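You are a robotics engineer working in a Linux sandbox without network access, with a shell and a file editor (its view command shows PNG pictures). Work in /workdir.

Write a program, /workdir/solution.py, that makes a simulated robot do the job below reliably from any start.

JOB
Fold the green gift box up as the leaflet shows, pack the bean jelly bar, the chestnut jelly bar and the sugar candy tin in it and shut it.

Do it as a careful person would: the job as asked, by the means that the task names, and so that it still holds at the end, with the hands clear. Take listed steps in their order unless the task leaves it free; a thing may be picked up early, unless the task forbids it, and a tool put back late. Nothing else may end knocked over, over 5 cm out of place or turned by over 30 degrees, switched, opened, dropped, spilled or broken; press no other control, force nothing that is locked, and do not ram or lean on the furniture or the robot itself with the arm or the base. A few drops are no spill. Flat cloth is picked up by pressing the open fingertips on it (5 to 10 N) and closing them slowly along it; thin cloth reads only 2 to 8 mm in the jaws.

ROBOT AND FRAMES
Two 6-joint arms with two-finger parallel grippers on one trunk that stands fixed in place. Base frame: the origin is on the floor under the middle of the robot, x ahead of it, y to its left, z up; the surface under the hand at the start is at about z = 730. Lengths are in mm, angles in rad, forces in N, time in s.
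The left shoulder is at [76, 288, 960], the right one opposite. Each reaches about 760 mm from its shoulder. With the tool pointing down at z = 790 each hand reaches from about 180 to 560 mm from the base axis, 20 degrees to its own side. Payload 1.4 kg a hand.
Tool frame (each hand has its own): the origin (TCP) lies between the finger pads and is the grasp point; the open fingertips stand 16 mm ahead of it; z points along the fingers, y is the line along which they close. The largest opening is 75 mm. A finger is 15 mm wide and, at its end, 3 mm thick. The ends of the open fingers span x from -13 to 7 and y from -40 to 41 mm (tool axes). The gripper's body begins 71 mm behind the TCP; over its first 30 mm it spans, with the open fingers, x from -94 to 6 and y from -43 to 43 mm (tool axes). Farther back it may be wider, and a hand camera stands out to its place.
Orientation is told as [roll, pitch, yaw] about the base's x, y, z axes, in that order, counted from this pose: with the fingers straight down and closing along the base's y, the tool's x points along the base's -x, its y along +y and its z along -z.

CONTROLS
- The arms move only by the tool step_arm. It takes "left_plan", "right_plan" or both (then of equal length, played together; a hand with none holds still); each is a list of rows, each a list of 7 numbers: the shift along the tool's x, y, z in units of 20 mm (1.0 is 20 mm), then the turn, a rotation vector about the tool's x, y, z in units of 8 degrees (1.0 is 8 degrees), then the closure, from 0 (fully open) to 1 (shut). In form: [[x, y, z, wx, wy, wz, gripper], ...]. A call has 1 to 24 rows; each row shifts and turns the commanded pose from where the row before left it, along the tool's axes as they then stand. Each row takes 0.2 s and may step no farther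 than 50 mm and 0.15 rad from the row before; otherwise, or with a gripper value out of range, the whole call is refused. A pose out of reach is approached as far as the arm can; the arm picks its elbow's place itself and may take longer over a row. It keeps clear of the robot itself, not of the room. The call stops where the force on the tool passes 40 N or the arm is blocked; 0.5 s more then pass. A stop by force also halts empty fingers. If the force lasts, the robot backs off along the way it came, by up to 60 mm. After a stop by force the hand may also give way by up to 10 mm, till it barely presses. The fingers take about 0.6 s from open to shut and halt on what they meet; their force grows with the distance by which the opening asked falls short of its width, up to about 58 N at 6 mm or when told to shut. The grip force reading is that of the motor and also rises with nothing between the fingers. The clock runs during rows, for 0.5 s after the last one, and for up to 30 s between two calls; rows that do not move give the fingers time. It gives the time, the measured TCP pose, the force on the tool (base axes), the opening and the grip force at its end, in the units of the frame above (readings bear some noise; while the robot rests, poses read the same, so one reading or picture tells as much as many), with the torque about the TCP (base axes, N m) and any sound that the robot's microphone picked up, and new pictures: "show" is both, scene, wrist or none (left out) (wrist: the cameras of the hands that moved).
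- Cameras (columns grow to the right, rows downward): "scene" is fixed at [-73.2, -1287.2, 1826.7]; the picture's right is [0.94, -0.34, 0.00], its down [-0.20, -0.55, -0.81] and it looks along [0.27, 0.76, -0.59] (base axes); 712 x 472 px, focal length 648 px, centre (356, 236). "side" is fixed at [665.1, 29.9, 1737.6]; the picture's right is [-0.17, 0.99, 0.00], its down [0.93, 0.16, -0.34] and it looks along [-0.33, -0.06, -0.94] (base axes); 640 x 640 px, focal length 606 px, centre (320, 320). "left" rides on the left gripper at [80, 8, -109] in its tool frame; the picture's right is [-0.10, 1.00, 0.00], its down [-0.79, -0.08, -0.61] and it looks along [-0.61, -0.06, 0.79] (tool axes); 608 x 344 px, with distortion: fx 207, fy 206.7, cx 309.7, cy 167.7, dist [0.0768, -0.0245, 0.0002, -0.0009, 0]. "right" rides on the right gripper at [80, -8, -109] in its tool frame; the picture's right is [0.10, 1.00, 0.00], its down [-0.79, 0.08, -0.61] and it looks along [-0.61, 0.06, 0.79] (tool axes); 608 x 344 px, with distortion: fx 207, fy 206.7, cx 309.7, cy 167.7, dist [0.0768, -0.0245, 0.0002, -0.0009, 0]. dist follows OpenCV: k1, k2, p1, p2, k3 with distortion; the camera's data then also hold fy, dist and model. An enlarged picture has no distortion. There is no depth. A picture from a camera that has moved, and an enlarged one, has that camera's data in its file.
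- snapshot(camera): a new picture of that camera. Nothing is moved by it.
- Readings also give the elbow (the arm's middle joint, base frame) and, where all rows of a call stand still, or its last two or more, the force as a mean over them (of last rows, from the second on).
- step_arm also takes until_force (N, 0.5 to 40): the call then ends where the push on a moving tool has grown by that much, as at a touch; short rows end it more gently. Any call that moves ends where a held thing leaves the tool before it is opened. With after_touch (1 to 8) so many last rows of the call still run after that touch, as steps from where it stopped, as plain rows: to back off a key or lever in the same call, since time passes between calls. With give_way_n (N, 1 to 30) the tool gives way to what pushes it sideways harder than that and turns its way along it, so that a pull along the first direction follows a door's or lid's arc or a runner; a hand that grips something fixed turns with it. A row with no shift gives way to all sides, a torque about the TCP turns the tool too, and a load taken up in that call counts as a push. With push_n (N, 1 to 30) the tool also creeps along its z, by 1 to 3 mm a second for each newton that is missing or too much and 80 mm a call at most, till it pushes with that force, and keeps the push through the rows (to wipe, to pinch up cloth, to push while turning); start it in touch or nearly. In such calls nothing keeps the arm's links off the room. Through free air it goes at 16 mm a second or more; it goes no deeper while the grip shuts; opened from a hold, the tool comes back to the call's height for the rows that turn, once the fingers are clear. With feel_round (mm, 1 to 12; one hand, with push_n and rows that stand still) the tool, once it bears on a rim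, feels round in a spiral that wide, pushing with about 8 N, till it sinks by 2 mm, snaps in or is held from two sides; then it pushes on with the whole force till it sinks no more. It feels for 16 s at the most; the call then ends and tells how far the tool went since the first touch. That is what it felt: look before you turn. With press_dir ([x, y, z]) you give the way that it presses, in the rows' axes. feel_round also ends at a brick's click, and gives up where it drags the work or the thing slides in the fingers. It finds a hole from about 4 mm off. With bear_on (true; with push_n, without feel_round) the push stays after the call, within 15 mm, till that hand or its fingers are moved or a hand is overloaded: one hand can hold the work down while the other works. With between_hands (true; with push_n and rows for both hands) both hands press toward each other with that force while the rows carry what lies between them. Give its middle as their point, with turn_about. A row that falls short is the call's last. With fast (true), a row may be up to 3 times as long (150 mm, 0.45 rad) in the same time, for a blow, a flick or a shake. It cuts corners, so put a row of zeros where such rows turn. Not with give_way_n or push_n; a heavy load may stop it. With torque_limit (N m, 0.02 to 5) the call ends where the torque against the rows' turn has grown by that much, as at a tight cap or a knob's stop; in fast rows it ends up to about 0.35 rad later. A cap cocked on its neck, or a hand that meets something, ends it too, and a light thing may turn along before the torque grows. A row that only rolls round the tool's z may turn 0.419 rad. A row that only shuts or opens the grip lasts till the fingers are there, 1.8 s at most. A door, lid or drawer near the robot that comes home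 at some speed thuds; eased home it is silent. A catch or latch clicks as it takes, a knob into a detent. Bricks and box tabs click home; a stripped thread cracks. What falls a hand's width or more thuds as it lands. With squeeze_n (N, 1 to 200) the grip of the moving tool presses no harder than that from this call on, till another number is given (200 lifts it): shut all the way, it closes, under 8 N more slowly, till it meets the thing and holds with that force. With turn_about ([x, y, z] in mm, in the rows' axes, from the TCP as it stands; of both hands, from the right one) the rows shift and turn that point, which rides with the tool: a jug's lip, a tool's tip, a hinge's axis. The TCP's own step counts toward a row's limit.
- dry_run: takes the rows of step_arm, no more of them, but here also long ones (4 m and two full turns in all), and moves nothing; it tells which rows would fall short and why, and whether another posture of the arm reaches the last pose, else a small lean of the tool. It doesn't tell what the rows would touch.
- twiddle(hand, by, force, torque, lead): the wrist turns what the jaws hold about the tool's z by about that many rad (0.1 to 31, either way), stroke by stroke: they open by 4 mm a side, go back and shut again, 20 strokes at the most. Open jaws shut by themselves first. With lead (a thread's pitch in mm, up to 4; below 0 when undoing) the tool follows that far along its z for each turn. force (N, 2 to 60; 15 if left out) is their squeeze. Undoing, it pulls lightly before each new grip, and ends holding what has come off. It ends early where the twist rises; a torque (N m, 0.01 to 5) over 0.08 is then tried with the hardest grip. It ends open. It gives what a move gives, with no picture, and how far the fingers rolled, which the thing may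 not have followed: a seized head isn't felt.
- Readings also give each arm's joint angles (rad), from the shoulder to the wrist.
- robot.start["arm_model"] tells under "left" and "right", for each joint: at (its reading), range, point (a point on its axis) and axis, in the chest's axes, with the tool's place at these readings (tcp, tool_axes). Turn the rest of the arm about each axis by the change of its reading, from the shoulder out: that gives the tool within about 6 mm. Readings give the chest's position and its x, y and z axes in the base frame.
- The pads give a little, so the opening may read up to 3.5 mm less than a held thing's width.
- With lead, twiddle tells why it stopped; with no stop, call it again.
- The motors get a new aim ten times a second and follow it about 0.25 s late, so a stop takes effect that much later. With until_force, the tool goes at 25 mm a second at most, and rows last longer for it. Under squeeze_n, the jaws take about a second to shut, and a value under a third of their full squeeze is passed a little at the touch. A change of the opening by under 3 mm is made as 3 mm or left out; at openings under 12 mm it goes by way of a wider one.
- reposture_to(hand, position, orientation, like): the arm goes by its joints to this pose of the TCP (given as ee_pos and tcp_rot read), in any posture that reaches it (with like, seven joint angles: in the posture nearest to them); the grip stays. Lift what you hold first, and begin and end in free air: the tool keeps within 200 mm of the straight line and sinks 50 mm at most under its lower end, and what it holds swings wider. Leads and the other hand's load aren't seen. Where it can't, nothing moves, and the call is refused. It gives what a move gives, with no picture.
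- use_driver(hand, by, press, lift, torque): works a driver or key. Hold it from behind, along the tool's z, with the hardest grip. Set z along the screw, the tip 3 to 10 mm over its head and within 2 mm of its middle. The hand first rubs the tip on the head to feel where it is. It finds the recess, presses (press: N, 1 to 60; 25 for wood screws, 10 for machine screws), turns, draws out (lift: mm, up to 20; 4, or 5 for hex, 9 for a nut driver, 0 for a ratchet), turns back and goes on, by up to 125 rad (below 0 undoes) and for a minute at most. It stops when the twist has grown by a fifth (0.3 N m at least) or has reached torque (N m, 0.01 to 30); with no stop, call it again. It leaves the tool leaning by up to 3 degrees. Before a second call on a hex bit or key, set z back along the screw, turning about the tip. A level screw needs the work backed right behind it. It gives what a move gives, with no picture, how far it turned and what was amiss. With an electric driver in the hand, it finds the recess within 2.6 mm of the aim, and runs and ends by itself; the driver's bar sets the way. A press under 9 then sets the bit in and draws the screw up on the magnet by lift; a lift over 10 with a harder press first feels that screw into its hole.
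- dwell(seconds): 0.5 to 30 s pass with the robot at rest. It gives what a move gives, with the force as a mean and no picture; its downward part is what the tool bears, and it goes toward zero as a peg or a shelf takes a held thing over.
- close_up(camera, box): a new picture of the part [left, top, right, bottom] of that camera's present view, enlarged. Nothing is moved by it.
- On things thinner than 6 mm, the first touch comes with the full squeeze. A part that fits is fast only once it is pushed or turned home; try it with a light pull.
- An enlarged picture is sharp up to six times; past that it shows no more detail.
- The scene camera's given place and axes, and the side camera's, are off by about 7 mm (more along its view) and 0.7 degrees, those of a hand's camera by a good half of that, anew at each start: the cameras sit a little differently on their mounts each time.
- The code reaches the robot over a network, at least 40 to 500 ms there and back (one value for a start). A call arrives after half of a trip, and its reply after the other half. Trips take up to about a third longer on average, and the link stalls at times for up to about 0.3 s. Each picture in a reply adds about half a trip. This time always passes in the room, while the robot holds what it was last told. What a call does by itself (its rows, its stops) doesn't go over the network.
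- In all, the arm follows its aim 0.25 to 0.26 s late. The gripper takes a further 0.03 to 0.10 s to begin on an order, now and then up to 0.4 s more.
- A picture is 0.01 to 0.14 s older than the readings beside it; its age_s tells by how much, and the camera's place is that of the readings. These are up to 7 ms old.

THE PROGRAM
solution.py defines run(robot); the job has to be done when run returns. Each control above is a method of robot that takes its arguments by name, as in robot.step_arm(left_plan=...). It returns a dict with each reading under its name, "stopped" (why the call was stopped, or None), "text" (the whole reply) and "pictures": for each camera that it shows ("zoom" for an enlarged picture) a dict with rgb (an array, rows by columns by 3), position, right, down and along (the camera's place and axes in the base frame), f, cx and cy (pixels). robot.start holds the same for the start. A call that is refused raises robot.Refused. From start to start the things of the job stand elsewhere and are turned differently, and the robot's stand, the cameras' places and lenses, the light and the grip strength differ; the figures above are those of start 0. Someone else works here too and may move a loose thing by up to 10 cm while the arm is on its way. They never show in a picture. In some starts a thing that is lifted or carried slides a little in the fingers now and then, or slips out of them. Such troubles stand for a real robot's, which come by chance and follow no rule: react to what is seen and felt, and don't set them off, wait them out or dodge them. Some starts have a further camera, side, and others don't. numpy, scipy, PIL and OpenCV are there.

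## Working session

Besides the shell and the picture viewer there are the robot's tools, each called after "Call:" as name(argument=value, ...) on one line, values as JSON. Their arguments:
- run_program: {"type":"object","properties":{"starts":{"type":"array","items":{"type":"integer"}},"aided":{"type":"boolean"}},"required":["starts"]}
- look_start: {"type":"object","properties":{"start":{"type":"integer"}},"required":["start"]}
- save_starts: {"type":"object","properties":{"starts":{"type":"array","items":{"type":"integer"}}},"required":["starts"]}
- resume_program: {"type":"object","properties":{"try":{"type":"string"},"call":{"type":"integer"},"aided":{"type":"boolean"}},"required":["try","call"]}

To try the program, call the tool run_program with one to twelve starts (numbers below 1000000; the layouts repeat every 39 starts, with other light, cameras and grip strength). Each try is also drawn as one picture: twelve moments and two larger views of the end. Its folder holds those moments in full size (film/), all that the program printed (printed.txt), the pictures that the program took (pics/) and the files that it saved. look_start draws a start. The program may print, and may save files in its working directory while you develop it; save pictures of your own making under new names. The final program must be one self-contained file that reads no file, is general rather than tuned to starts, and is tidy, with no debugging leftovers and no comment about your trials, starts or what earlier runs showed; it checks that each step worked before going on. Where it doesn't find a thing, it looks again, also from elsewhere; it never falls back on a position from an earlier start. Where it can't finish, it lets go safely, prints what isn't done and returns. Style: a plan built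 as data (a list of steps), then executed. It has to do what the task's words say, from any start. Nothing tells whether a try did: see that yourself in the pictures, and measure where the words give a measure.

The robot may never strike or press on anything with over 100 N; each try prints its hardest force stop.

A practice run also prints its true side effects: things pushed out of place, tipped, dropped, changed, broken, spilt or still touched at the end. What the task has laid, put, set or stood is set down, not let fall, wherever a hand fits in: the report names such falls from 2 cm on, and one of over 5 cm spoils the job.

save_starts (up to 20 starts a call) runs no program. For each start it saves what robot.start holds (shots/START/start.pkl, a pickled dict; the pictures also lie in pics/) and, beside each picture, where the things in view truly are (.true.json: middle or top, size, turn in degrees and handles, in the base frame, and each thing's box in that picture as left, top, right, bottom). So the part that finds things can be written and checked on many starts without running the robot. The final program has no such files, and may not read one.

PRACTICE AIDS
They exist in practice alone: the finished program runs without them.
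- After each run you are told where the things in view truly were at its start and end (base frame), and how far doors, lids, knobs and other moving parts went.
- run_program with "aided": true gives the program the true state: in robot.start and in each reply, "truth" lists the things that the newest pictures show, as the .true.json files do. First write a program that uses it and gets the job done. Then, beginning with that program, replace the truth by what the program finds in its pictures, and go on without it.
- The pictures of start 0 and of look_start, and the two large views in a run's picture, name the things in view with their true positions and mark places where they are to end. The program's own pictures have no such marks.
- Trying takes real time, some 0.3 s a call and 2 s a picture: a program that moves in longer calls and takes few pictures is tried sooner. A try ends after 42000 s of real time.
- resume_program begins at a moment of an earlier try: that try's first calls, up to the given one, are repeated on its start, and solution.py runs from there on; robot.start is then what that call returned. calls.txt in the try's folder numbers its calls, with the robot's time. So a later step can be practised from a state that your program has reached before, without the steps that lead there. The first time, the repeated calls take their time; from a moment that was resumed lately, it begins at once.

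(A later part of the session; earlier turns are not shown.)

```bash
cd /workdir; wc -l src/*.py; cat src/a_geom.py
```

```text
  104 src/a_geom.py
  152 src/b_arm.py
  113 src/c_blank.py
  295 src/d_vision.py
  125 src/e_scene.py
  192 src/f_rig.py
  196 src/g_bench.py
  135 src/h_pack.py
  309 src/i_fold.py
  119 src/j_plan.py
 1740 total
import re
from collections import Counter, namedtuple
from functools import lru_cache
from itertools import product
from operator import methodcaller as call

import cv2
import numpy as np
from scipy.optimize import least_squares
from scipy.spatial import cKDTree
from scipy.spatial.transform import Rotation

# ---------------------------------------------------------------- geometry

TABLE = 730.0
HANDS = {"left": 1, "right": -1}
DOWN = np.diag([-1.0, 1.0, -1.0])
UP = np.array([0.0, 0.0, 1.0])


def vec(*values):
    return np.array(values, float)


def unit(v):
    return v / np.linalg.norm(v, axis=-1, keepdims=True)


def dot(a, b):
    return (a * b).sum(-1)


def best(options):
    """Of tuples that begin with a merit, the one with the highest."""
    return max(options, key=lambda option: option[0])


def cis(deg):
    return np.exp(1j * np.radians(deg))


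def turn(rotation):
    return cv2.Rodrigues(np.array(rotation, float))[0]


def rotvec(matrix):
    return cv2.Rodrigues(np.ascontiguousarray(matrix))[0].ravel()


def rx(deg):
    return turn([np.radians(deg), 0, 0])


def ry(deg):
    return turn([0, np.radians(deg), 0])


def rz(deg):
    return turn([0, 0, np.radians(deg)])


def wrap(deg, period=360.0):
    return (deg + period / 2) % period - period / 2


def frame(p=(0, 0, 0), R=np.eye(3)):
    T = np.eye(4)
    T[:3, :3], T[:3, 3] = R, p
    return T


def inverse(T):
    return frame(-T[:3, :3].T @ T[:3, 3], T[:3, :3].T)


def carry(T, points):
    return np.asarray(points, float) @ T[:3, :3].T + T[:3, 3]


def about(point, R):
    return frame(point - R @ point, R)


def yaw_of(T):
    return np.degrees(np.arctan2(T[1, 0], T[0, 0]))


def on_table(x, y, yaw=0.0):
    return frame((x, y, TABLE), rz(yaw))


def level(T):
    return on_table(*T[:2, 3], yaw_of(T))


def inside(polygon, points):
    """Which of the plane points lie within the polygon."""
    a, b = polygon, np.roll(polygon, -1, 0)
    x, y = points[:, :1], points[:, 1:2]
    spans = (a[:, 1] > y) != (b[:, 1] > y)
    cross = a[:, 0] + (y - a[:, 1]) * (b[:, 0] - a[:, 0]) / (b[:, 1] - a[:, 1] + 1e-12)
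    return (spans & (x < cross)).sum(1) % 2 == 1
```

```bash
cd /workdir; cat src/h_pack.py src/e_scene.py
```

```text
# ---------------------------------------------------------------- moving the sweets

SQUEEZE = 4.5


def holding(pose, gap, pitch, offset, roll=0):
    """The aim with which the jaws stand astride a sweet."""
    return aim(pose, (offset - 3, 0, 4.5 + gap / 2 * abs(cis(roll).imag)), 0, (pitch, roll), gap)


class Packer(Workplace):
    def obstacles(self, name):
        """Points over the card and the other sweets."""
        others = [carry(pose, SWEETS[other].shape) for other, pose in self.sweets.items() if other != name]
        return np.vstack([blank_cloud(self.box, self.folds)] + others)

    def hand_for(self, name):
        left, right = (np.linalg.norm(self.sweets[name][:2, 3] - SHOULDERS[hand]) for hand in HANDS)
        return "left" if left < max(right, 460) else "right"

    def grasp(self, hand, name, goal, period):
        """The easiest aims to take a sweet and to set it down at the goal, turned by any multiple of period."""
        sweet, obstacles = SWEETS[name], self.obstacles(name)
        tree = cKDTree(obstacles[obstacles[:, 2] > TABLE + 2 * CARD])

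        def merit(pose, angle, gap, hold, roll=0):
            target = holding(pose @ frame(R=rz(angle)), sweet.width + gap, *hold, roll)
            points = carry(tool_frame(target), hand_cloud(target.gap))
            room = min(self.rig.room(hand, raised(target, height)) for height in (0, 55))
            clear = min(2 * tree.query(points, distance_upper_bound=9)[0].min() - 6, leaflet_gap(self.leaflet, points) - 10)
            return min(room, clear, 8) - abs(roll) / 4 + gap / 8 - abs(wrap(yaw_of(pose) + angle)) / 60, target

        def pair(hold):
            take = best(merit(self.sweets[name], angle, gap, hold, roll) for angle in range(0, 360, sweet.period)
                        for gap, roll in ((24, 0), (12, 0), (24, -10), (24, 10), (24, -20), (24, 20)))
            put = best(merit(goal, angle, 7, hold) for angle in range(0, 360, period))
            return take[0] + put[0] - abs(hold[0]) / 8 - abs(hold[1]) / 4, take[1], put[1], hold

        offsets = (0, -20, 20) if sweet.shape is BAR else (0,)
        return best(map(pair, product((0, -12, -24, 15, 28), offsets)))[1:]

    def approach(self, hand, name, goal, period):
        """Bring the hand over a sweet and look again, till it lies as it was last seen."""
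        self.park(OTHER[hand])
        for _ in range(4):
            above = raised(self.grasp(hand, name, goal, period)[0], 65)
            self.travel(**{hand: above._replace(gap=JAWS)})
            self.inspect(hand, name)
            take, put, hold = self.grasp(hand, name, goal, period)
            if np.linalg.norm((take.place - above.place)[:2]) < 15 and np.abs(take.axes - above.axes).max() < 0.6:
                return take, put, hold
        raise Halted(f"the {name} does not lie still")

    def inspect(self, hand, name):
        pose = find_sweet([self.rig.view(hand)], SWEETS[name])
        if pose is None:
            del self.sweets[name]
            raise Halted(f"the {name} is not where it was")
        self.sweets[name] = pose

    def passage(self, hand, name, take, put, hold):
        """The lowest way over the table on which a held sweet and the hand pass all else."""
        sweet, obstacles = SWEETS[name], self.obstacles(name)
        load = np.vstack([hand_cloud(sweet.width), carry(inverse(tool_frame(holding(frame(), 0, *hold))), sweet.shape)])

        def route(vias):
            line = [take, *vias, put]
            swept = np.vstack([carry(tool_frame(blend(a, b, t)), load) for a, b in zip(line, line[1:]) for t in np.linspace(0, 1, 30)])
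            lift = lift_needed(obstacles, swept) + 8
            path = [take] + [blend(a, b, t) for a, b in zip(line, line[1:]) for t in (0.35, 0.65, 1)]
            path = [self.rig.eased(hand, target._replace(place=target.place + lift * UP, gap=0)) for target in path]
            risk = max(max(0, self.front + 25 - via.place[0], -self.rig.room(hand, via)) for via in path)
            length = sum(np.linalg.norm(b.place - a.place) for a, b in zip(line, line[1:]))
            return -lift - 10 * risk - length / 10, path

        start = carry(inverse(self.bench), take.place)[1]
        detours = [[self.at((x, y, take.place[2] - TABLE), yaw) for y in (max(start, -230), -40)]
                   for x, yaw in ((-140, 90), (130, 0)) if start < -60]
        return best(map(route, [[]] + detours))[1]

    def transfer(self, hand, name, goal, period):
        """Take a sweet lightly, carry it low and set it down at the goal."""
        take, put, hold = self.approach(hand, name, goal, period)
        take, put = self.rig.eased(hand, take), self.rig.eased(hand, put)
        path, width = self.passage(hand, name, take, put, hold), SWEETS[name].width
        self.move(70, **{hand: [raised(take, 30), take]})
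        self.move(40, {"squeeze_n": SQUEEZE}, **{hand: [take._replace(gap=0)] * 4})
        if not -6 < self.rig.gap(hand) - width < 4:
            raise Halted(f"the {name} is not in the jaws")
        self.move(90, {"carrying": True}, **{hand: path})
        self.move(45, {"carrying": True}, **{hand: [put._replace(gap=0), put._replace(gap=0, force=-1.5 * UP)]})
        self.move(60, **{hand: [put] * 3})
        self.move(80, {"squeeze_n": 200}, **{hand: [self.rig.eased(hand, raised(put, height)._replace(gap=gap))
                                                    for height, gap in ((55, put.gap), (75, JAWS))]})
        self.inspect(hand, name)

    def working_area(self, first):
        """A search tree of the table's points that the card and the fingers need from that station on."""
        poses = [level(self.box)] + self.stations[first:]
        points = [blank_cloud(pose, self.folds) for leg in zip(poses, poses[1:]) for pose in between(*leg)]
        points += [carry(pose, station.area) for pose, station in zip(poses[1:], STATIONS[first:])]
        return cKDTree(np.vstack(points)[:, :2])

    def in_the_way(self, first):
        area = self.working_area(first)
        return [name for name, pose in self.sweets.items() if area.query(carry(pose, SWEETS[name].shape)[:, :2])[0].min() < 12]

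    def way_clear(self, first):
        return not self.in_the_way(first)

    def set_aside(self, first):
        """Move a sweet that lies in the way to the nearest free place."""
        name = self.in_the_way(first)[0]
        hand, radius = self.hand_for(name), np.linalg.norm(SWEETS[name].shape[:, :2], axis=1).max()
        spots = corners(np.arange(max(self.front + radius + 15, 290), 640, 8),
                        np.arange(self.right + radius + 15, self.right + TABLE_WIDTH - 60, 8), [TABLE])
        others = [carry(pose, SWEETS[other].shape) for other, pose in self.sweets.items() if other != name]
        easel = [] if self.leaflet is None else [carry(self.leaflet, LEAFLET - (30, 0, 0))]
        trees = [self.working_area(first)] + [cKDTree(points[:, :2]) for points in others + easel]
        free = np.min([tree.query(spots[:, :2])[0] for tree in trees], 0) - radius
        stretch = np.maximum(np.linalg.norm(spots[:, :2] - SHOULDERS[hand], axis=1) - 440, 0)
        merit = 15 * np.minimum(free, 28) - stretch ** 2 / 20 - np.linalg.norm(spots - self.sweets[name][:3, 3], axis=1)
        self.transfer(hand, name, frame(spots[merit.argmax()]), 30)

    def pack(self, name):
        sweet = SWEETS[name]
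        self.transfer(self.hand_for(name), name, self.bench @ frame(sweet.berth), sweet.period)

    def packed(self, name):
        """Whether that sweet was last seen within a few mm of its berth."""
        sweet = SWEETS[name]
        spread = np.abs(carry(inverse(self.bench) @ self.sweets[name], sweet.shape) - sweet.berth).max(0)
        return (spread - sweet.shape.max(0))[:2].max() < 5.5


# ---------------------------------------------------------------- seeing the sweets, the table and the leaflet

SWEET_HEIGHT = 18.0
BAR = corners(np.linspace(-37, 37, 13), np.linspace(-15, 15, 5), (0, SWEET_HEIGHT))
TIN = np.vstack([corners((12, 23.5), [0], (0, SWEET_HEIGHT)) @ rz(angle) for angle in range(0, 360, 15)])
# A sweet looks the same when turned by its period; its berth is its place in the box, in the bench frame.
Sweet = namedtuple("Sweet", "shape width period tint levels berth")
SWEETS = {
    "bean jelly bar": Sweet(BAR, 30, 180, "red", (0.06, 0.14), (27, -23, CARD)),
    "chestnut jelly bar": Sweet(BAR, 30, 180, "yellow", (0.14, 0.25, 0.38), (27, 16, CARD)),
    "sugar candy tin": Sweet(TIN, 47, 30, "red", (0.03, 0.07), (-40, -4, CARD)),
}
COMPASS = np.array([rz(angle)[0, :2] for angle in range(0, 360, 10)])


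def fit_outline(view, shape, outline):
    """The pose on the table in which a convex thing best fills that outline, and its misfit in mm."""
    extent = (outline @ COMPASS.T).max(0)
    ray = view.camera[:3, :3] @ view.rays((outline.min(0) + outline.max(0))[None] / 2)[0]
    depth = (TABLE + SWEET_HEIGHT / 2 - view.camera[2, 3]) / min(ray[2], -0.01)
    scale = depth / view.focal[0]
    if depth > 600 or not 35 < np.ptp(outline, axis=0).max() * scale < 170:
        return np.inf, None

    def residuals(x):
        return np.r_[((view.pixels(carry(on_table(*x[:3]), shape)) @ COMPASS.T).max(0) + x[3] - extent) * scale, 3 * x[3]]

    x, y, _ = view.camera[:3, 3] + depth * ray
    yaw = min(range(0, 180, 15), key=lambda yaw: np.abs(residuals((x, y, yaw, 0))).sum())
    fit = least_squares(residuals, (x, y, yaw, 0), max_nfev=10)
    return np.sqrt(np.mean(fit.fun ** 2)), on_table(*fit.x[:3])


def sight_sweet(view, sweet):
    """The misfit and pose of each blob that shows whole, lies on the mat or the card and has the sweet's colour and shape."""
    found = []
    for threshold in sweet.levels:
        mask = cv2.morphologyEx((view.tints[sweet.tint] > threshold).astype(np.uint8), cv2.MORPH_CLOSE, np.ones((5, 5)))
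        for contour in cv2.findContours(mask, cv2.RETR_EXTERNAL, cv2.CHAIN_APPROX_SIMPLE)[0]:
            hull = cv2.convexHull(contour)
            if cv2.contourArea(hull) < 120:
                continue
            outline = hull[:, 0].astype(float)
            around = outline[(outline @ COMPASS.T).argmax(0)] + 4 * COMPASS
            if sample(view.clear, around).min() > 0.99 and np.median(sample(view.tints["yellow"], around)) < 0.12:
                found.append(fit_outline(view, sweet.shape, outline))
    return [(misfit, pose) for misfit, pose in found if misfit < 2.2]


def find_sweet(views, sweet):
    """The sweet's pose as the views show it best, or None."""
    found = [(misfit + np.linalg.norm(pose[:3, 3] - view.camera[:3, 3]) / 100, pose)
             for view in views for misfit, pose in sight_sweet(view, sweet)]
    return min(found, key=lambda entry: entry[0])[1] if found else None


TABLE_WIDTH, RIM = 900.0, 8.0


def find_table(views):
    """The x of the table's front edge and the y of its right one: there the grey mat gives way to wood."""
    wood, seen = 0, 1e-3
    for view in views:
        telling = view.clear * (view.rgb[..., 0] > 40) * (view.green < 0.08)
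        wood += from_above(view, telling * np.clip(view.tints["yellow"] / 0.1 - 1, -1, 1), 0)
        seen += from_above(view, telling, 0)

    def edge(places, profile):
        return places[5 + np.correlate(profile, [1] * 5 + [-1] * 5).argmax()] - CELL / 2 - RIM

    wood, xs, ys = wood / seen, MAP_X[:, 0], MAP_Y[0]
    front = edge(xs, wood[xs < 480][:, np.abs(ys - 100) < 300].sum(1))
    return front, edge(ys, wood[np.abs(xs - front - 200) < 180][:, ys < -100].sum(0))


SLOPE = vec(np.cos(np.radians(60)), 0, np.sin(np.radians(60)))


def on_leaflet(across, up):
    """A grid of points on the leaning leaflet, from the middle of its foot."""
    return np.array([s * SLOPE + (0, y, 0) for y in across for s in up])


LEAFLET = on_leaflet(range(-215, 216, 10), range(0, 311, 10))
DRAWINGS = np.vstack([on_leaflet((-135, -100, -65), (27, 50, 73)), on_leaflet((70, 105, 140), (48, 60)),
                      on_leaflet((145, 170), [223]), on_leaflet((-160, -130), [150])])
MARGINS = np.vstack([on_leaflet((-160, -40, 35, 175), (30, 70)), on_leaflet((-135, -100, -65, 70, 140), [97]),
                     on_leaflet((145, 170), [262]), on_leaflet((-160, -130), [185])])


def find_leaflet(views, box):
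    """The frame of the leaflet's foot, from the pattern of its dark green drawings; None if no view shows it."""
    for view in views:
        view.hide(blank_cloud(box, FLAT), 5)
    feet = corners(np.arange(380, 900, 8), np.arange(-400, 640, 12), [TABLE])
    marks, signs = np.vstack([DRAWINGS, MARGINS]), np.r_[np.ones(len(DRAWINGS)), np.full(len(MARGINS), -1.5)]
    options = []
    for yaw in range(-20, 21, 4):
        points = feet[:, None] + marks @ rz(yaw).T
        scores = sum(sample((view.green > 0.13) * view.clear, view.pixels(points)) @ signs for view in views)
        options.append((scores.max(), frame(feet[scores.argmax()], rz(yaw))))
    score, foot = max(options, key=lambda option: option[0])
    return foot if score > 14 else None


def leaflet_gap(foot, points):
    """How far these points keep from the leaflet's easel."""
    if foot is None:
        return np.inf
    x, y, z = carry(inverse(foot), points).T
    return np.max([z * SLOPE[0] - x * SLOPE[2], np.abs(y) - 215, z - 275], 0).min()


def map_cells(points):
    cells = np.round((points[:, :2] - (MAP_X[0, 0], MAP_Y[0, 0])) / CELL).astype(int)
    return tuple(np.clip(cells, 0, np.subtract(MAP_X.shape, 1)).T)


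def lift_needed(obstacles, points):
    """How far the points have to be raised to pass over the obstacles."""
    relief = np.full(MAP_X.shape, TABLE)
    np.maximum.at(relief, map_cells(obstacles), obstacles[:, 2])
    return (cv2.dilate(relief, np.ones((5, 5)))[map_cells(points)] - points[:, 2]).max()
```

```bash
cd /workdir; cat src/g_bench.py src/j_plan.py
```

```text
# ---------------------------------------------------------------- the workplace

OTHER = {"left": "right", "right": "left"}
PARKED = ((340, 270, 190), 0, (5, 20))
OVERVIEW = [((300, 190, 170), 0, (28, 0)), PARKED]
LOOKOUTS = [((400, 70, 175), -20, (0, 0)), ((400, 400, 175), 20, (0, 0)), ((480, 220, 175), -75, (-12, 0)),
            ((300, 400, 175), 0, (25, 0)), *OVERVIEW, ((330, -30, 175), -30, (15, 0)), ((520, 330, 175), 0, (-25, 0))]
SURVEY = [((0, 100, 130), 0, (15, 10)), ((-20, 70, 100), -75, (0, -5)),
          ((20, -10, 90), -15, (-20, 30)), ((-10, 50, 100), 55, (5, 25))]


def patch(us, vs):
    return corners(np.linspace(*us, 40), np.linspace(*vs, 40), [0])


# A place where the box is worked on. Its x is given against that of the table's front edge, so that the flaps on the
# near side lie either well on the table or well over its edge. The fingers need the area of the table, the hands
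# need the room; to find it in front of the leaflet, the place may go back, go right and turn by the leeway.
Station = namedtuple("Station", "fronts xs y yaw area room leeway")
STATIONS = [
    Station((256, 275, 276, 290, 325, 380), (386, 405, 376, 386, 392, 430), 76, -76, patch((-190, 115), (-158, 158)),
            vec((80, 120, 0), (-20, 246, 100), (-51, 247, 105), (-111, 212, 88), (-142, 184, 85)), (35, 130, 0)),
    Station((262, 275, 276, 292, 350, 380), (418, 431, 403, 418, 418, 445), 92, -103,
            np.vstack([patch((-100, 215), (-142, 142)), patch((215, 322), (-10, 72))]),
            vec((12, 148, 98), (-60, 85, 0)), (35, 100, 0)),
    Station((262, 275, 276, 292, 350, 380), (418, 431, 403, 418, 418, 445), 92, -103, patch((-100, 250), (-115, 115)),
            vec((-60, 85, 0), (-184, 136, 106), (-250, 136, 117)), (40, 60, 24)),
]


def sided(hand, base, place, yaw, lean):
    """An aim with open jaws, written for the left hand and mirrored for the right one."""
    s = HANDS[hand]
    return aim(base, vec(*place) * (1, s, 1), s * yaw, (lean[0], s * lean[1]), JAWS)


class Workplace:
    """What is known of the table and the things on it, and the moves that find it out."""

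    def __init__(self, robot):
        self.rig = Rig(robot)
        self.box, self.folds, self.sweets = None, dict(FLAT), {}
        self.front = self.right = self.leaflet = None
        self.stations, self.in_sight = [], False

    @property
    def bench(self):
        """The working frame: under the middle of the floor panel, x toward the left side, y toward the front wall."""
        return level(self.box) @ frame(R=rz(90))

    def at(self, *place_and_posture):
        return aim(self.bench, *place_and_posture)

    def move(self, speed, options=None, **paths):
        self.rig.move(paths, speed, **(options or {}))

    def headroom(self):
        return max(75, blank_cloud(frame(), self.folds)[:, 2].max() + 30)

    def travel(self, **targets):
        """Go up, across above the card and down to the targets, swinging as wide as keeps the hands apart."""
        def route(width):
            paths = {}
            for hand, target in targets.items():
                start, end = (raised(via, self.headroom()) for via in (self.rig.aims[hand], target))
                wide = [via._replace(place=blend(start, end, t).place + (0, width * HANDS[hand], 0))
                        for via, t in ((start, 0.1), (end, 0.9))] if width else [blend(start, end, 0.5)]
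                paths[hand] = [self.rig.eased(hand, via) for via in (start, *wide, end, target)]
            return self.rig.clearance(paths), paths

        routes = []
        for width in (0, 30, 60, 100, 150):
            routes.append(route(width))
            if routes[-1][0] > 14:
                break
        self.move(160, **best(routes)[1])

    def park(self, *hands):
        targets = {hand: sided(hand, WORLD, *PARKED) for hand in hands}
        away = {hand: target for hand, target in targets.items() if not np.allclose(target.place, self.rig.aims[hand].place)}
        if away:
            self.travel(**away)
        for hand in hands:
            self.rig.anchor(hand)

    def let_go(self):
        """Open the jaws a little and take both hands straight up and away."""
        for _ in range(3):
            self.rig.aims = {hand: self.rig.reached(hand) for hand in HANDS}
            loose = {hand: target._replace(gap=min(JAWS, target.gap + 10)) for hand, target in self.rig.aims.items()}
            try:
                self.move(50, {"squeeze_n": 200}, **{hand: [target, self.rig.eased(hand, raised(target, 70))]
                                                     for hand, target in loose.items()})
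                return self.park(*HANDS)
            except Halted:
                continue

    def survey(self):
        """Find the flat blank, use it as a target to learn where the hands truly are, and map the table."""
        rig, views = self.rig, []
        for lookout in OVERVIEW:
            self.travel(**{hand: sided(hand, WORLD, *lookout) for hand in HANDS})
            views += [rig.view(hand, 10) for hand in HANDS]
        sightings = list(filter(None, (sight_blank(view, search_blank(view)) for view in views)))
        seen = [level(view.camera @ inverse(relative)) for view, relative, _ in sightings[:1]]
        middle = frame(np.clip(carry(seen[0] if seen else WORLD, (30, 0, 0)), (370, -70, TABLE), (430, 70, TABLE)))
        for hand in HANDS:
            for lookout in SURVEY:
                self.move(160, **{hand: [rig.eased(hand, sided(hand, middle, *lookout))]})
                view = rig.view(hand, 10)
                views.append(view)
                sightings += filter(None, [sight_blank(view, seen) or sight_blank(view, search_blank(view))])
            self.park(hand)
        if min(sum(view.hand == hand for view, _, _ in sightings) for hand in HANDS) < 4:
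            return
        view, relative, _ = sightings[0]
        box, _ = calibrate(rig.arms, sightings, level(view.camera @ inverse(relative)), [])
        groups = [[view for view in views if view.hand == hand] for hand in HANDS]
        for _ in range(2):
            marks = [(group[0], finger_marks(rig.arms[group[0].hand], group)) for group in groups]
            box, misfit = calibrate(rig.arms, sightings, box, marks)
        rig.aims = {hand: rig.reached(hand) for hand in HANDS}
        if misfit.max() < 12:
            for view in views:
                view.camera = rig.arms[view.hand].tool(view.joints) @ rig.arms[view.hand].mount()
            self.box, self.in_sight = box, True
            self.notice(views)
            self.front, self.right = find_table(views)
            self.leaflet = find_leaflet([view for group in groups for view in group[:3]], box)
            self.stations = [self.settled(station) for station in STATIONS]

    def surveyed(self):
        return self.box is not None

    def settled(self, station):
        """The box's pose at a station, drawn back from the leaflet as far as it takes."""
        def merit(back, right, twist):
            pose = on_table(np.interp(self.front, station.fronts, station.xs) - back, station.y - right, station.yaw + twist)
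            return min(leaflet_gap(self.leaflet, carry(pose, station.room)), 16) - (back + right + twist) / 15, pose

        return best(merit(*shift) for shift in product(*(np.linspace(0, limit, 9) for limit in station.leeway)))[1]

    def notice(self, views):
        """Note the sweets that these views show in new places."""
        for name, sweet in SWEETS.items():
            pose = find_sweet(views, sweet)
            if pose is not None and (name not in self.sweets or np.linalg.norm((pose - self.sweets[name])[:2, 3]) > 15):
                self.sweets[name] = pose

    def look(self, hands, guesses=()):
        """Measure the box anew from these hands; guesses are the ways in which its folds may have changed."""
        views = [self.rig.view(hand) for hand in hands]
        fit = track_blank(views, self.box, self.folds, guesses, SEATED if self.seated() else ())
        self.in_sight = trusted(fit)
        if self.in_sight:
            self.box, self.folds = fit.box, fit.folds
            if self.seated():
                self.folds.update(SEATED)
        self.notice(views)

    def seated(self):
        """Whether the inner wall's tabs were heard to click home and still hold the front wall up."""
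        return self.rig.clicks > 0 and self.folds["front wall"] > 78

    def tour(self):
        """Take the hands in turn to each place that overlooks a part of the table."""
        for lookout, hand in product(LOOKOUTS, HANDS):
            target = self.rig.eased(hand, sided(hand, WORLD, *lookout))
            if leaflet_gap(self.leaflet, self.rig.bulk(hand, target)) > 25:
                self.park(OTHER[hand])
                self.travel(**{hand: target})
                yield hand

    def watch(self, y=0.0, guesses=()):
        """Lift both hands over that part of the box and measure it; look round for it if it is not there."""
        base = frame(np.clip(carry(self.bench, (0, y, 0)), (350, -70, TABLE), (425, 100, TABLE)))
        height = max(155, self.headroom() + 25)
        self.travel(**{hand: sided(hand, base, (-15 * HANDS[hand], 85, height), 0, (10, 14)) for hand in HANDS})
        for hand in HANDS:
            self.rig.anchor(hand)
        self.look(HANDS, guesses)
        lookouts = self.tour()
        while not self.in_sight and (hand := next(lookouts, None)):
            self.look([hand], guesses)

    def seek(self, name):
        """Look round the table till that sweet shows."""
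        for hand in self.tour():
            self.notice([self.rig.view(hand)])
            if name in self.sweets:
                break

    def knows(self, name):
        return name in self.sweets


# ---------------------------------------------------------------- the plan
# In the bench frame the box's left side is the far one, its right side the near one, and the lid lies to the right.

# After its action the box is measured from above that y, with guesses at how the folds have changed.
# A step that is not vital is passed over once its tries are spent.
Step = namedtuple("Step", "title done action y guesses tries vital", defaults=[None, (), 4, True])

FAR_SIDE = (Line("left", (81.5, 25), (1, 0), -90, 15), "left side", 41.2)
NEAR_SIDE = (Line("right", (-81.5, -25), (-1, 0), 90, 20), "right side", 41.2)
FAR_WING = (Line("right", (77, -170), (1, 0), 90, 15), "left lid wing", 33)
NEAR_WING = (Line("left", (-77, -156), (-1, 0), -90, 20), "right lid wing", 33)
FLAP = (Line("right", (28, -208.7), (0, -1), 0, 0), "lid flap", 32.6)
BACK_WALL = (Line("right", (15, -59.2), (0, -1), 0, 0), "back wall", 149.5)
FRONT_WALL = Line("left", (0, 59.1), (0, 1), 0, 0)
HANDLE = Line("left", (-82, 20), (-1, 0), -90, 15)


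def anywhere(name, low, high):
    return [{name: angle} for angle in range(low, high + 1, 4)]


ROLLED = [{"front wall": wall, "wall top": bend / 2, "inner wall": bend / 2}
          for wall, bend in [(90, 180), (90, 160), *product(range(10, 91, 10), range(0, 141, 20))]]
RAISED = [{"back wall": wall, "lid": lid} for wall, lid in product(range(0, 57, 4), range(0, 37, 6))]
CLOSED = [{"back wall": wall, "lid": lid} for wall, lid in product(range(90, 29, -6), range(90, -1, -10))]


def tidy(station):
    return Step("move the sweets out of the way", call("way_clear", station), call("set_aside", station), tries=8, vital=False)


def lay(station, tolerance):
    return Step("lay the box within reach", call("stationed", station, tolerance), call("place", station, HANDLE),
                -45, tries=7, vital=False)


def loosen(flap, action, y):
    return Step(f"loosen the {flap[1]}", call("liftable", *flap), action, y, anywhere(flap[1], 0, 24))


def fold(name, least, action, y):
    guesses = anywhere(name, -20 * ("ear" in name), 116)
    if "side" in name:
        guesses = [{**guess, name.replace("side", "front ear"): ear, name.replace("side", "back ear"): ear}
                   for guess in guesses for ear in (0, -10, -20, 88)]
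    return Step(f"fold the {name}", call("bent", name, least), action, y, guesses)


def ears(end, least, hand, spot, angle):
    return [fold(f"{side} {end} ear", least, call("tuck", hand, f"{side} {end} ear", spot, angle, 6), 0) for side in HANDS]


def touch_up(*steps):
    return [step._replace(tries=2, vital=False) for step in steps]


# A back ear that stands open lies over the back wall and keeps it down.
CLOSE_EARS = touch_up(*ears("back", 83, "left", (0, -170), 160))
FIND_SWEETS = [Step(f"find the {name}", call("knows", name), call("seek", name)) for name in SWEETS]

# Each stage is a list of steps; the first of them that is not done is the next to be taken.
PLAN = [
    [Step("find the box", call("surveyed"), call("survey"))],
    [*FIND_SWEETS, tidy(0), lay(0, 8)],
    [tidy(0), lay(0, 14),
     loosen(FAR_SIDE, call("heave", Line("right", (81.5, -12), (-1, 0), 90, 20), 204.2, (110, 12), 42, 7), 0),
     loosen(NEAR_SIDE, call("heave", Line("left", (-81.5, 12), (1, 0), -90, 3), 203.2, (-110, -12), 42, 4), 0),
     fold("left side", 80, call("sweep", *FAR_SIDE, 135, (0, -25), 148, 8), 0),
     fold("right side", 80, call("sweep", *NEAR_SIDE, 135, (0, 25), 148, 8), 0)],
    [tidy(0), lay(0, 14), *ears("front", 72, "left", (0, -80), 148), *ears("back", 72, "right", (0, 85), 157)],
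    [tidy(0), lay(0, 14),
     Step("loosen the front wall", call("bent", "front wall", 5),
          call("rock", Line("right", (-82, -19), (-1, 0), 90, 30), "front wall", (-10, 76), 46), 0, anywhere("front wall", 0, 32)),
     *touch_up(fold("left side", 82, call("sweep", *FAR_SIDE, 55, (0, -35), 100), 0),
               fold("right side", 82, call("sweep", *NEAR_SIDE, 55, (0, 35), 100), 0)),
     Step("roll the front wall in", call("rolled"), call("roll", FRONT_WALL, (0, -45)), 0, ROLLED),
     Step("seat the tabs", call("seated"), call("seat", FRONT_WALL), 0, ROLLED)],
    [tidy(1), lay(1, 6)],
    [tidy(1), lay(1, 14),
     loosen(FAR_WING, call("heave", Line("left", (77, -156), (-1, 0), -90, 25), 187, (99, -182), 46, 6), -90),
     loosen(NEAR_WING, call("rock", Line("left", (53, -55.8), (0, 1), 0, 0), "right lid wing", (-100, -172), 48, 1), -90),
     fold("left lid wing", 88, call("sweep", *FAR_WING, 110, (-30, -125), 156, 8), -90),
     fold("right lid wing", 88, call("sweep", *NEAR_WING, 110, (15, -194), 152, 8), -90)],
    [tidy(1), lay(1, 14), *CLOSE_EARS,
     Step("loosen the back wall", call("lid_lifted"),
          call("rock", Line("left", (-82, 18), (-1, 0), -90, 30), "back wall", (-5, -75), 48), -90, RAISED),
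     fold("lid flap", 52, call("sweep", *FLAP, 175, (-22, -152), 125, 3, 55, 40), -90)],
    [tidy(2), lay(2, 14),
     fold("back wall", 25, call("sweep", *BACK_WALL, 200, (-10, 10), 86, 3, 45, 35), 0)._replace(guesses=RAISED)],
    [*FIND_SWEETS, *(Step(f"pack the {name}", call("packed", name), call("pack", name), tries=6) for name in SWEETS)],
    [Step("shut the box", call("is_shut"), call("shut", Line("right", (0, -59.2), (0, -1), 0, 0)), 0, CLOSED)],
]


def take(job, step):
    """Act, then measure the result; a move that is cut short ends with the hands taken away."""
    for action in [step.action] + [call("watch", step.y, step.guesses)] * (step.y is not None):
        try:
            action(job)
        except Halted:
            job.let_go()


def complete(job, stage):
    """Work through a stage; returns the step that could not be done, if there is one."""
    tries = Counter()
    while True:
        step = next((step for step in stage if (step.vital or tries[step.title] < step.tries) and not step.done(job)), None)
        if step is None or tries[step.title] == step.tries:
            return step
        tries[step.title] += 1
        take(job, step)


def run(robot):
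    job = Job(robot)
    failed = next(filter(None, (complete(job, stage) for stage in PLAN)), None)
    job.let_go()
    print(f"Not done: could not {failed.title}, nor do what follows." if failed else "The box is folded, packed and shut.")
```

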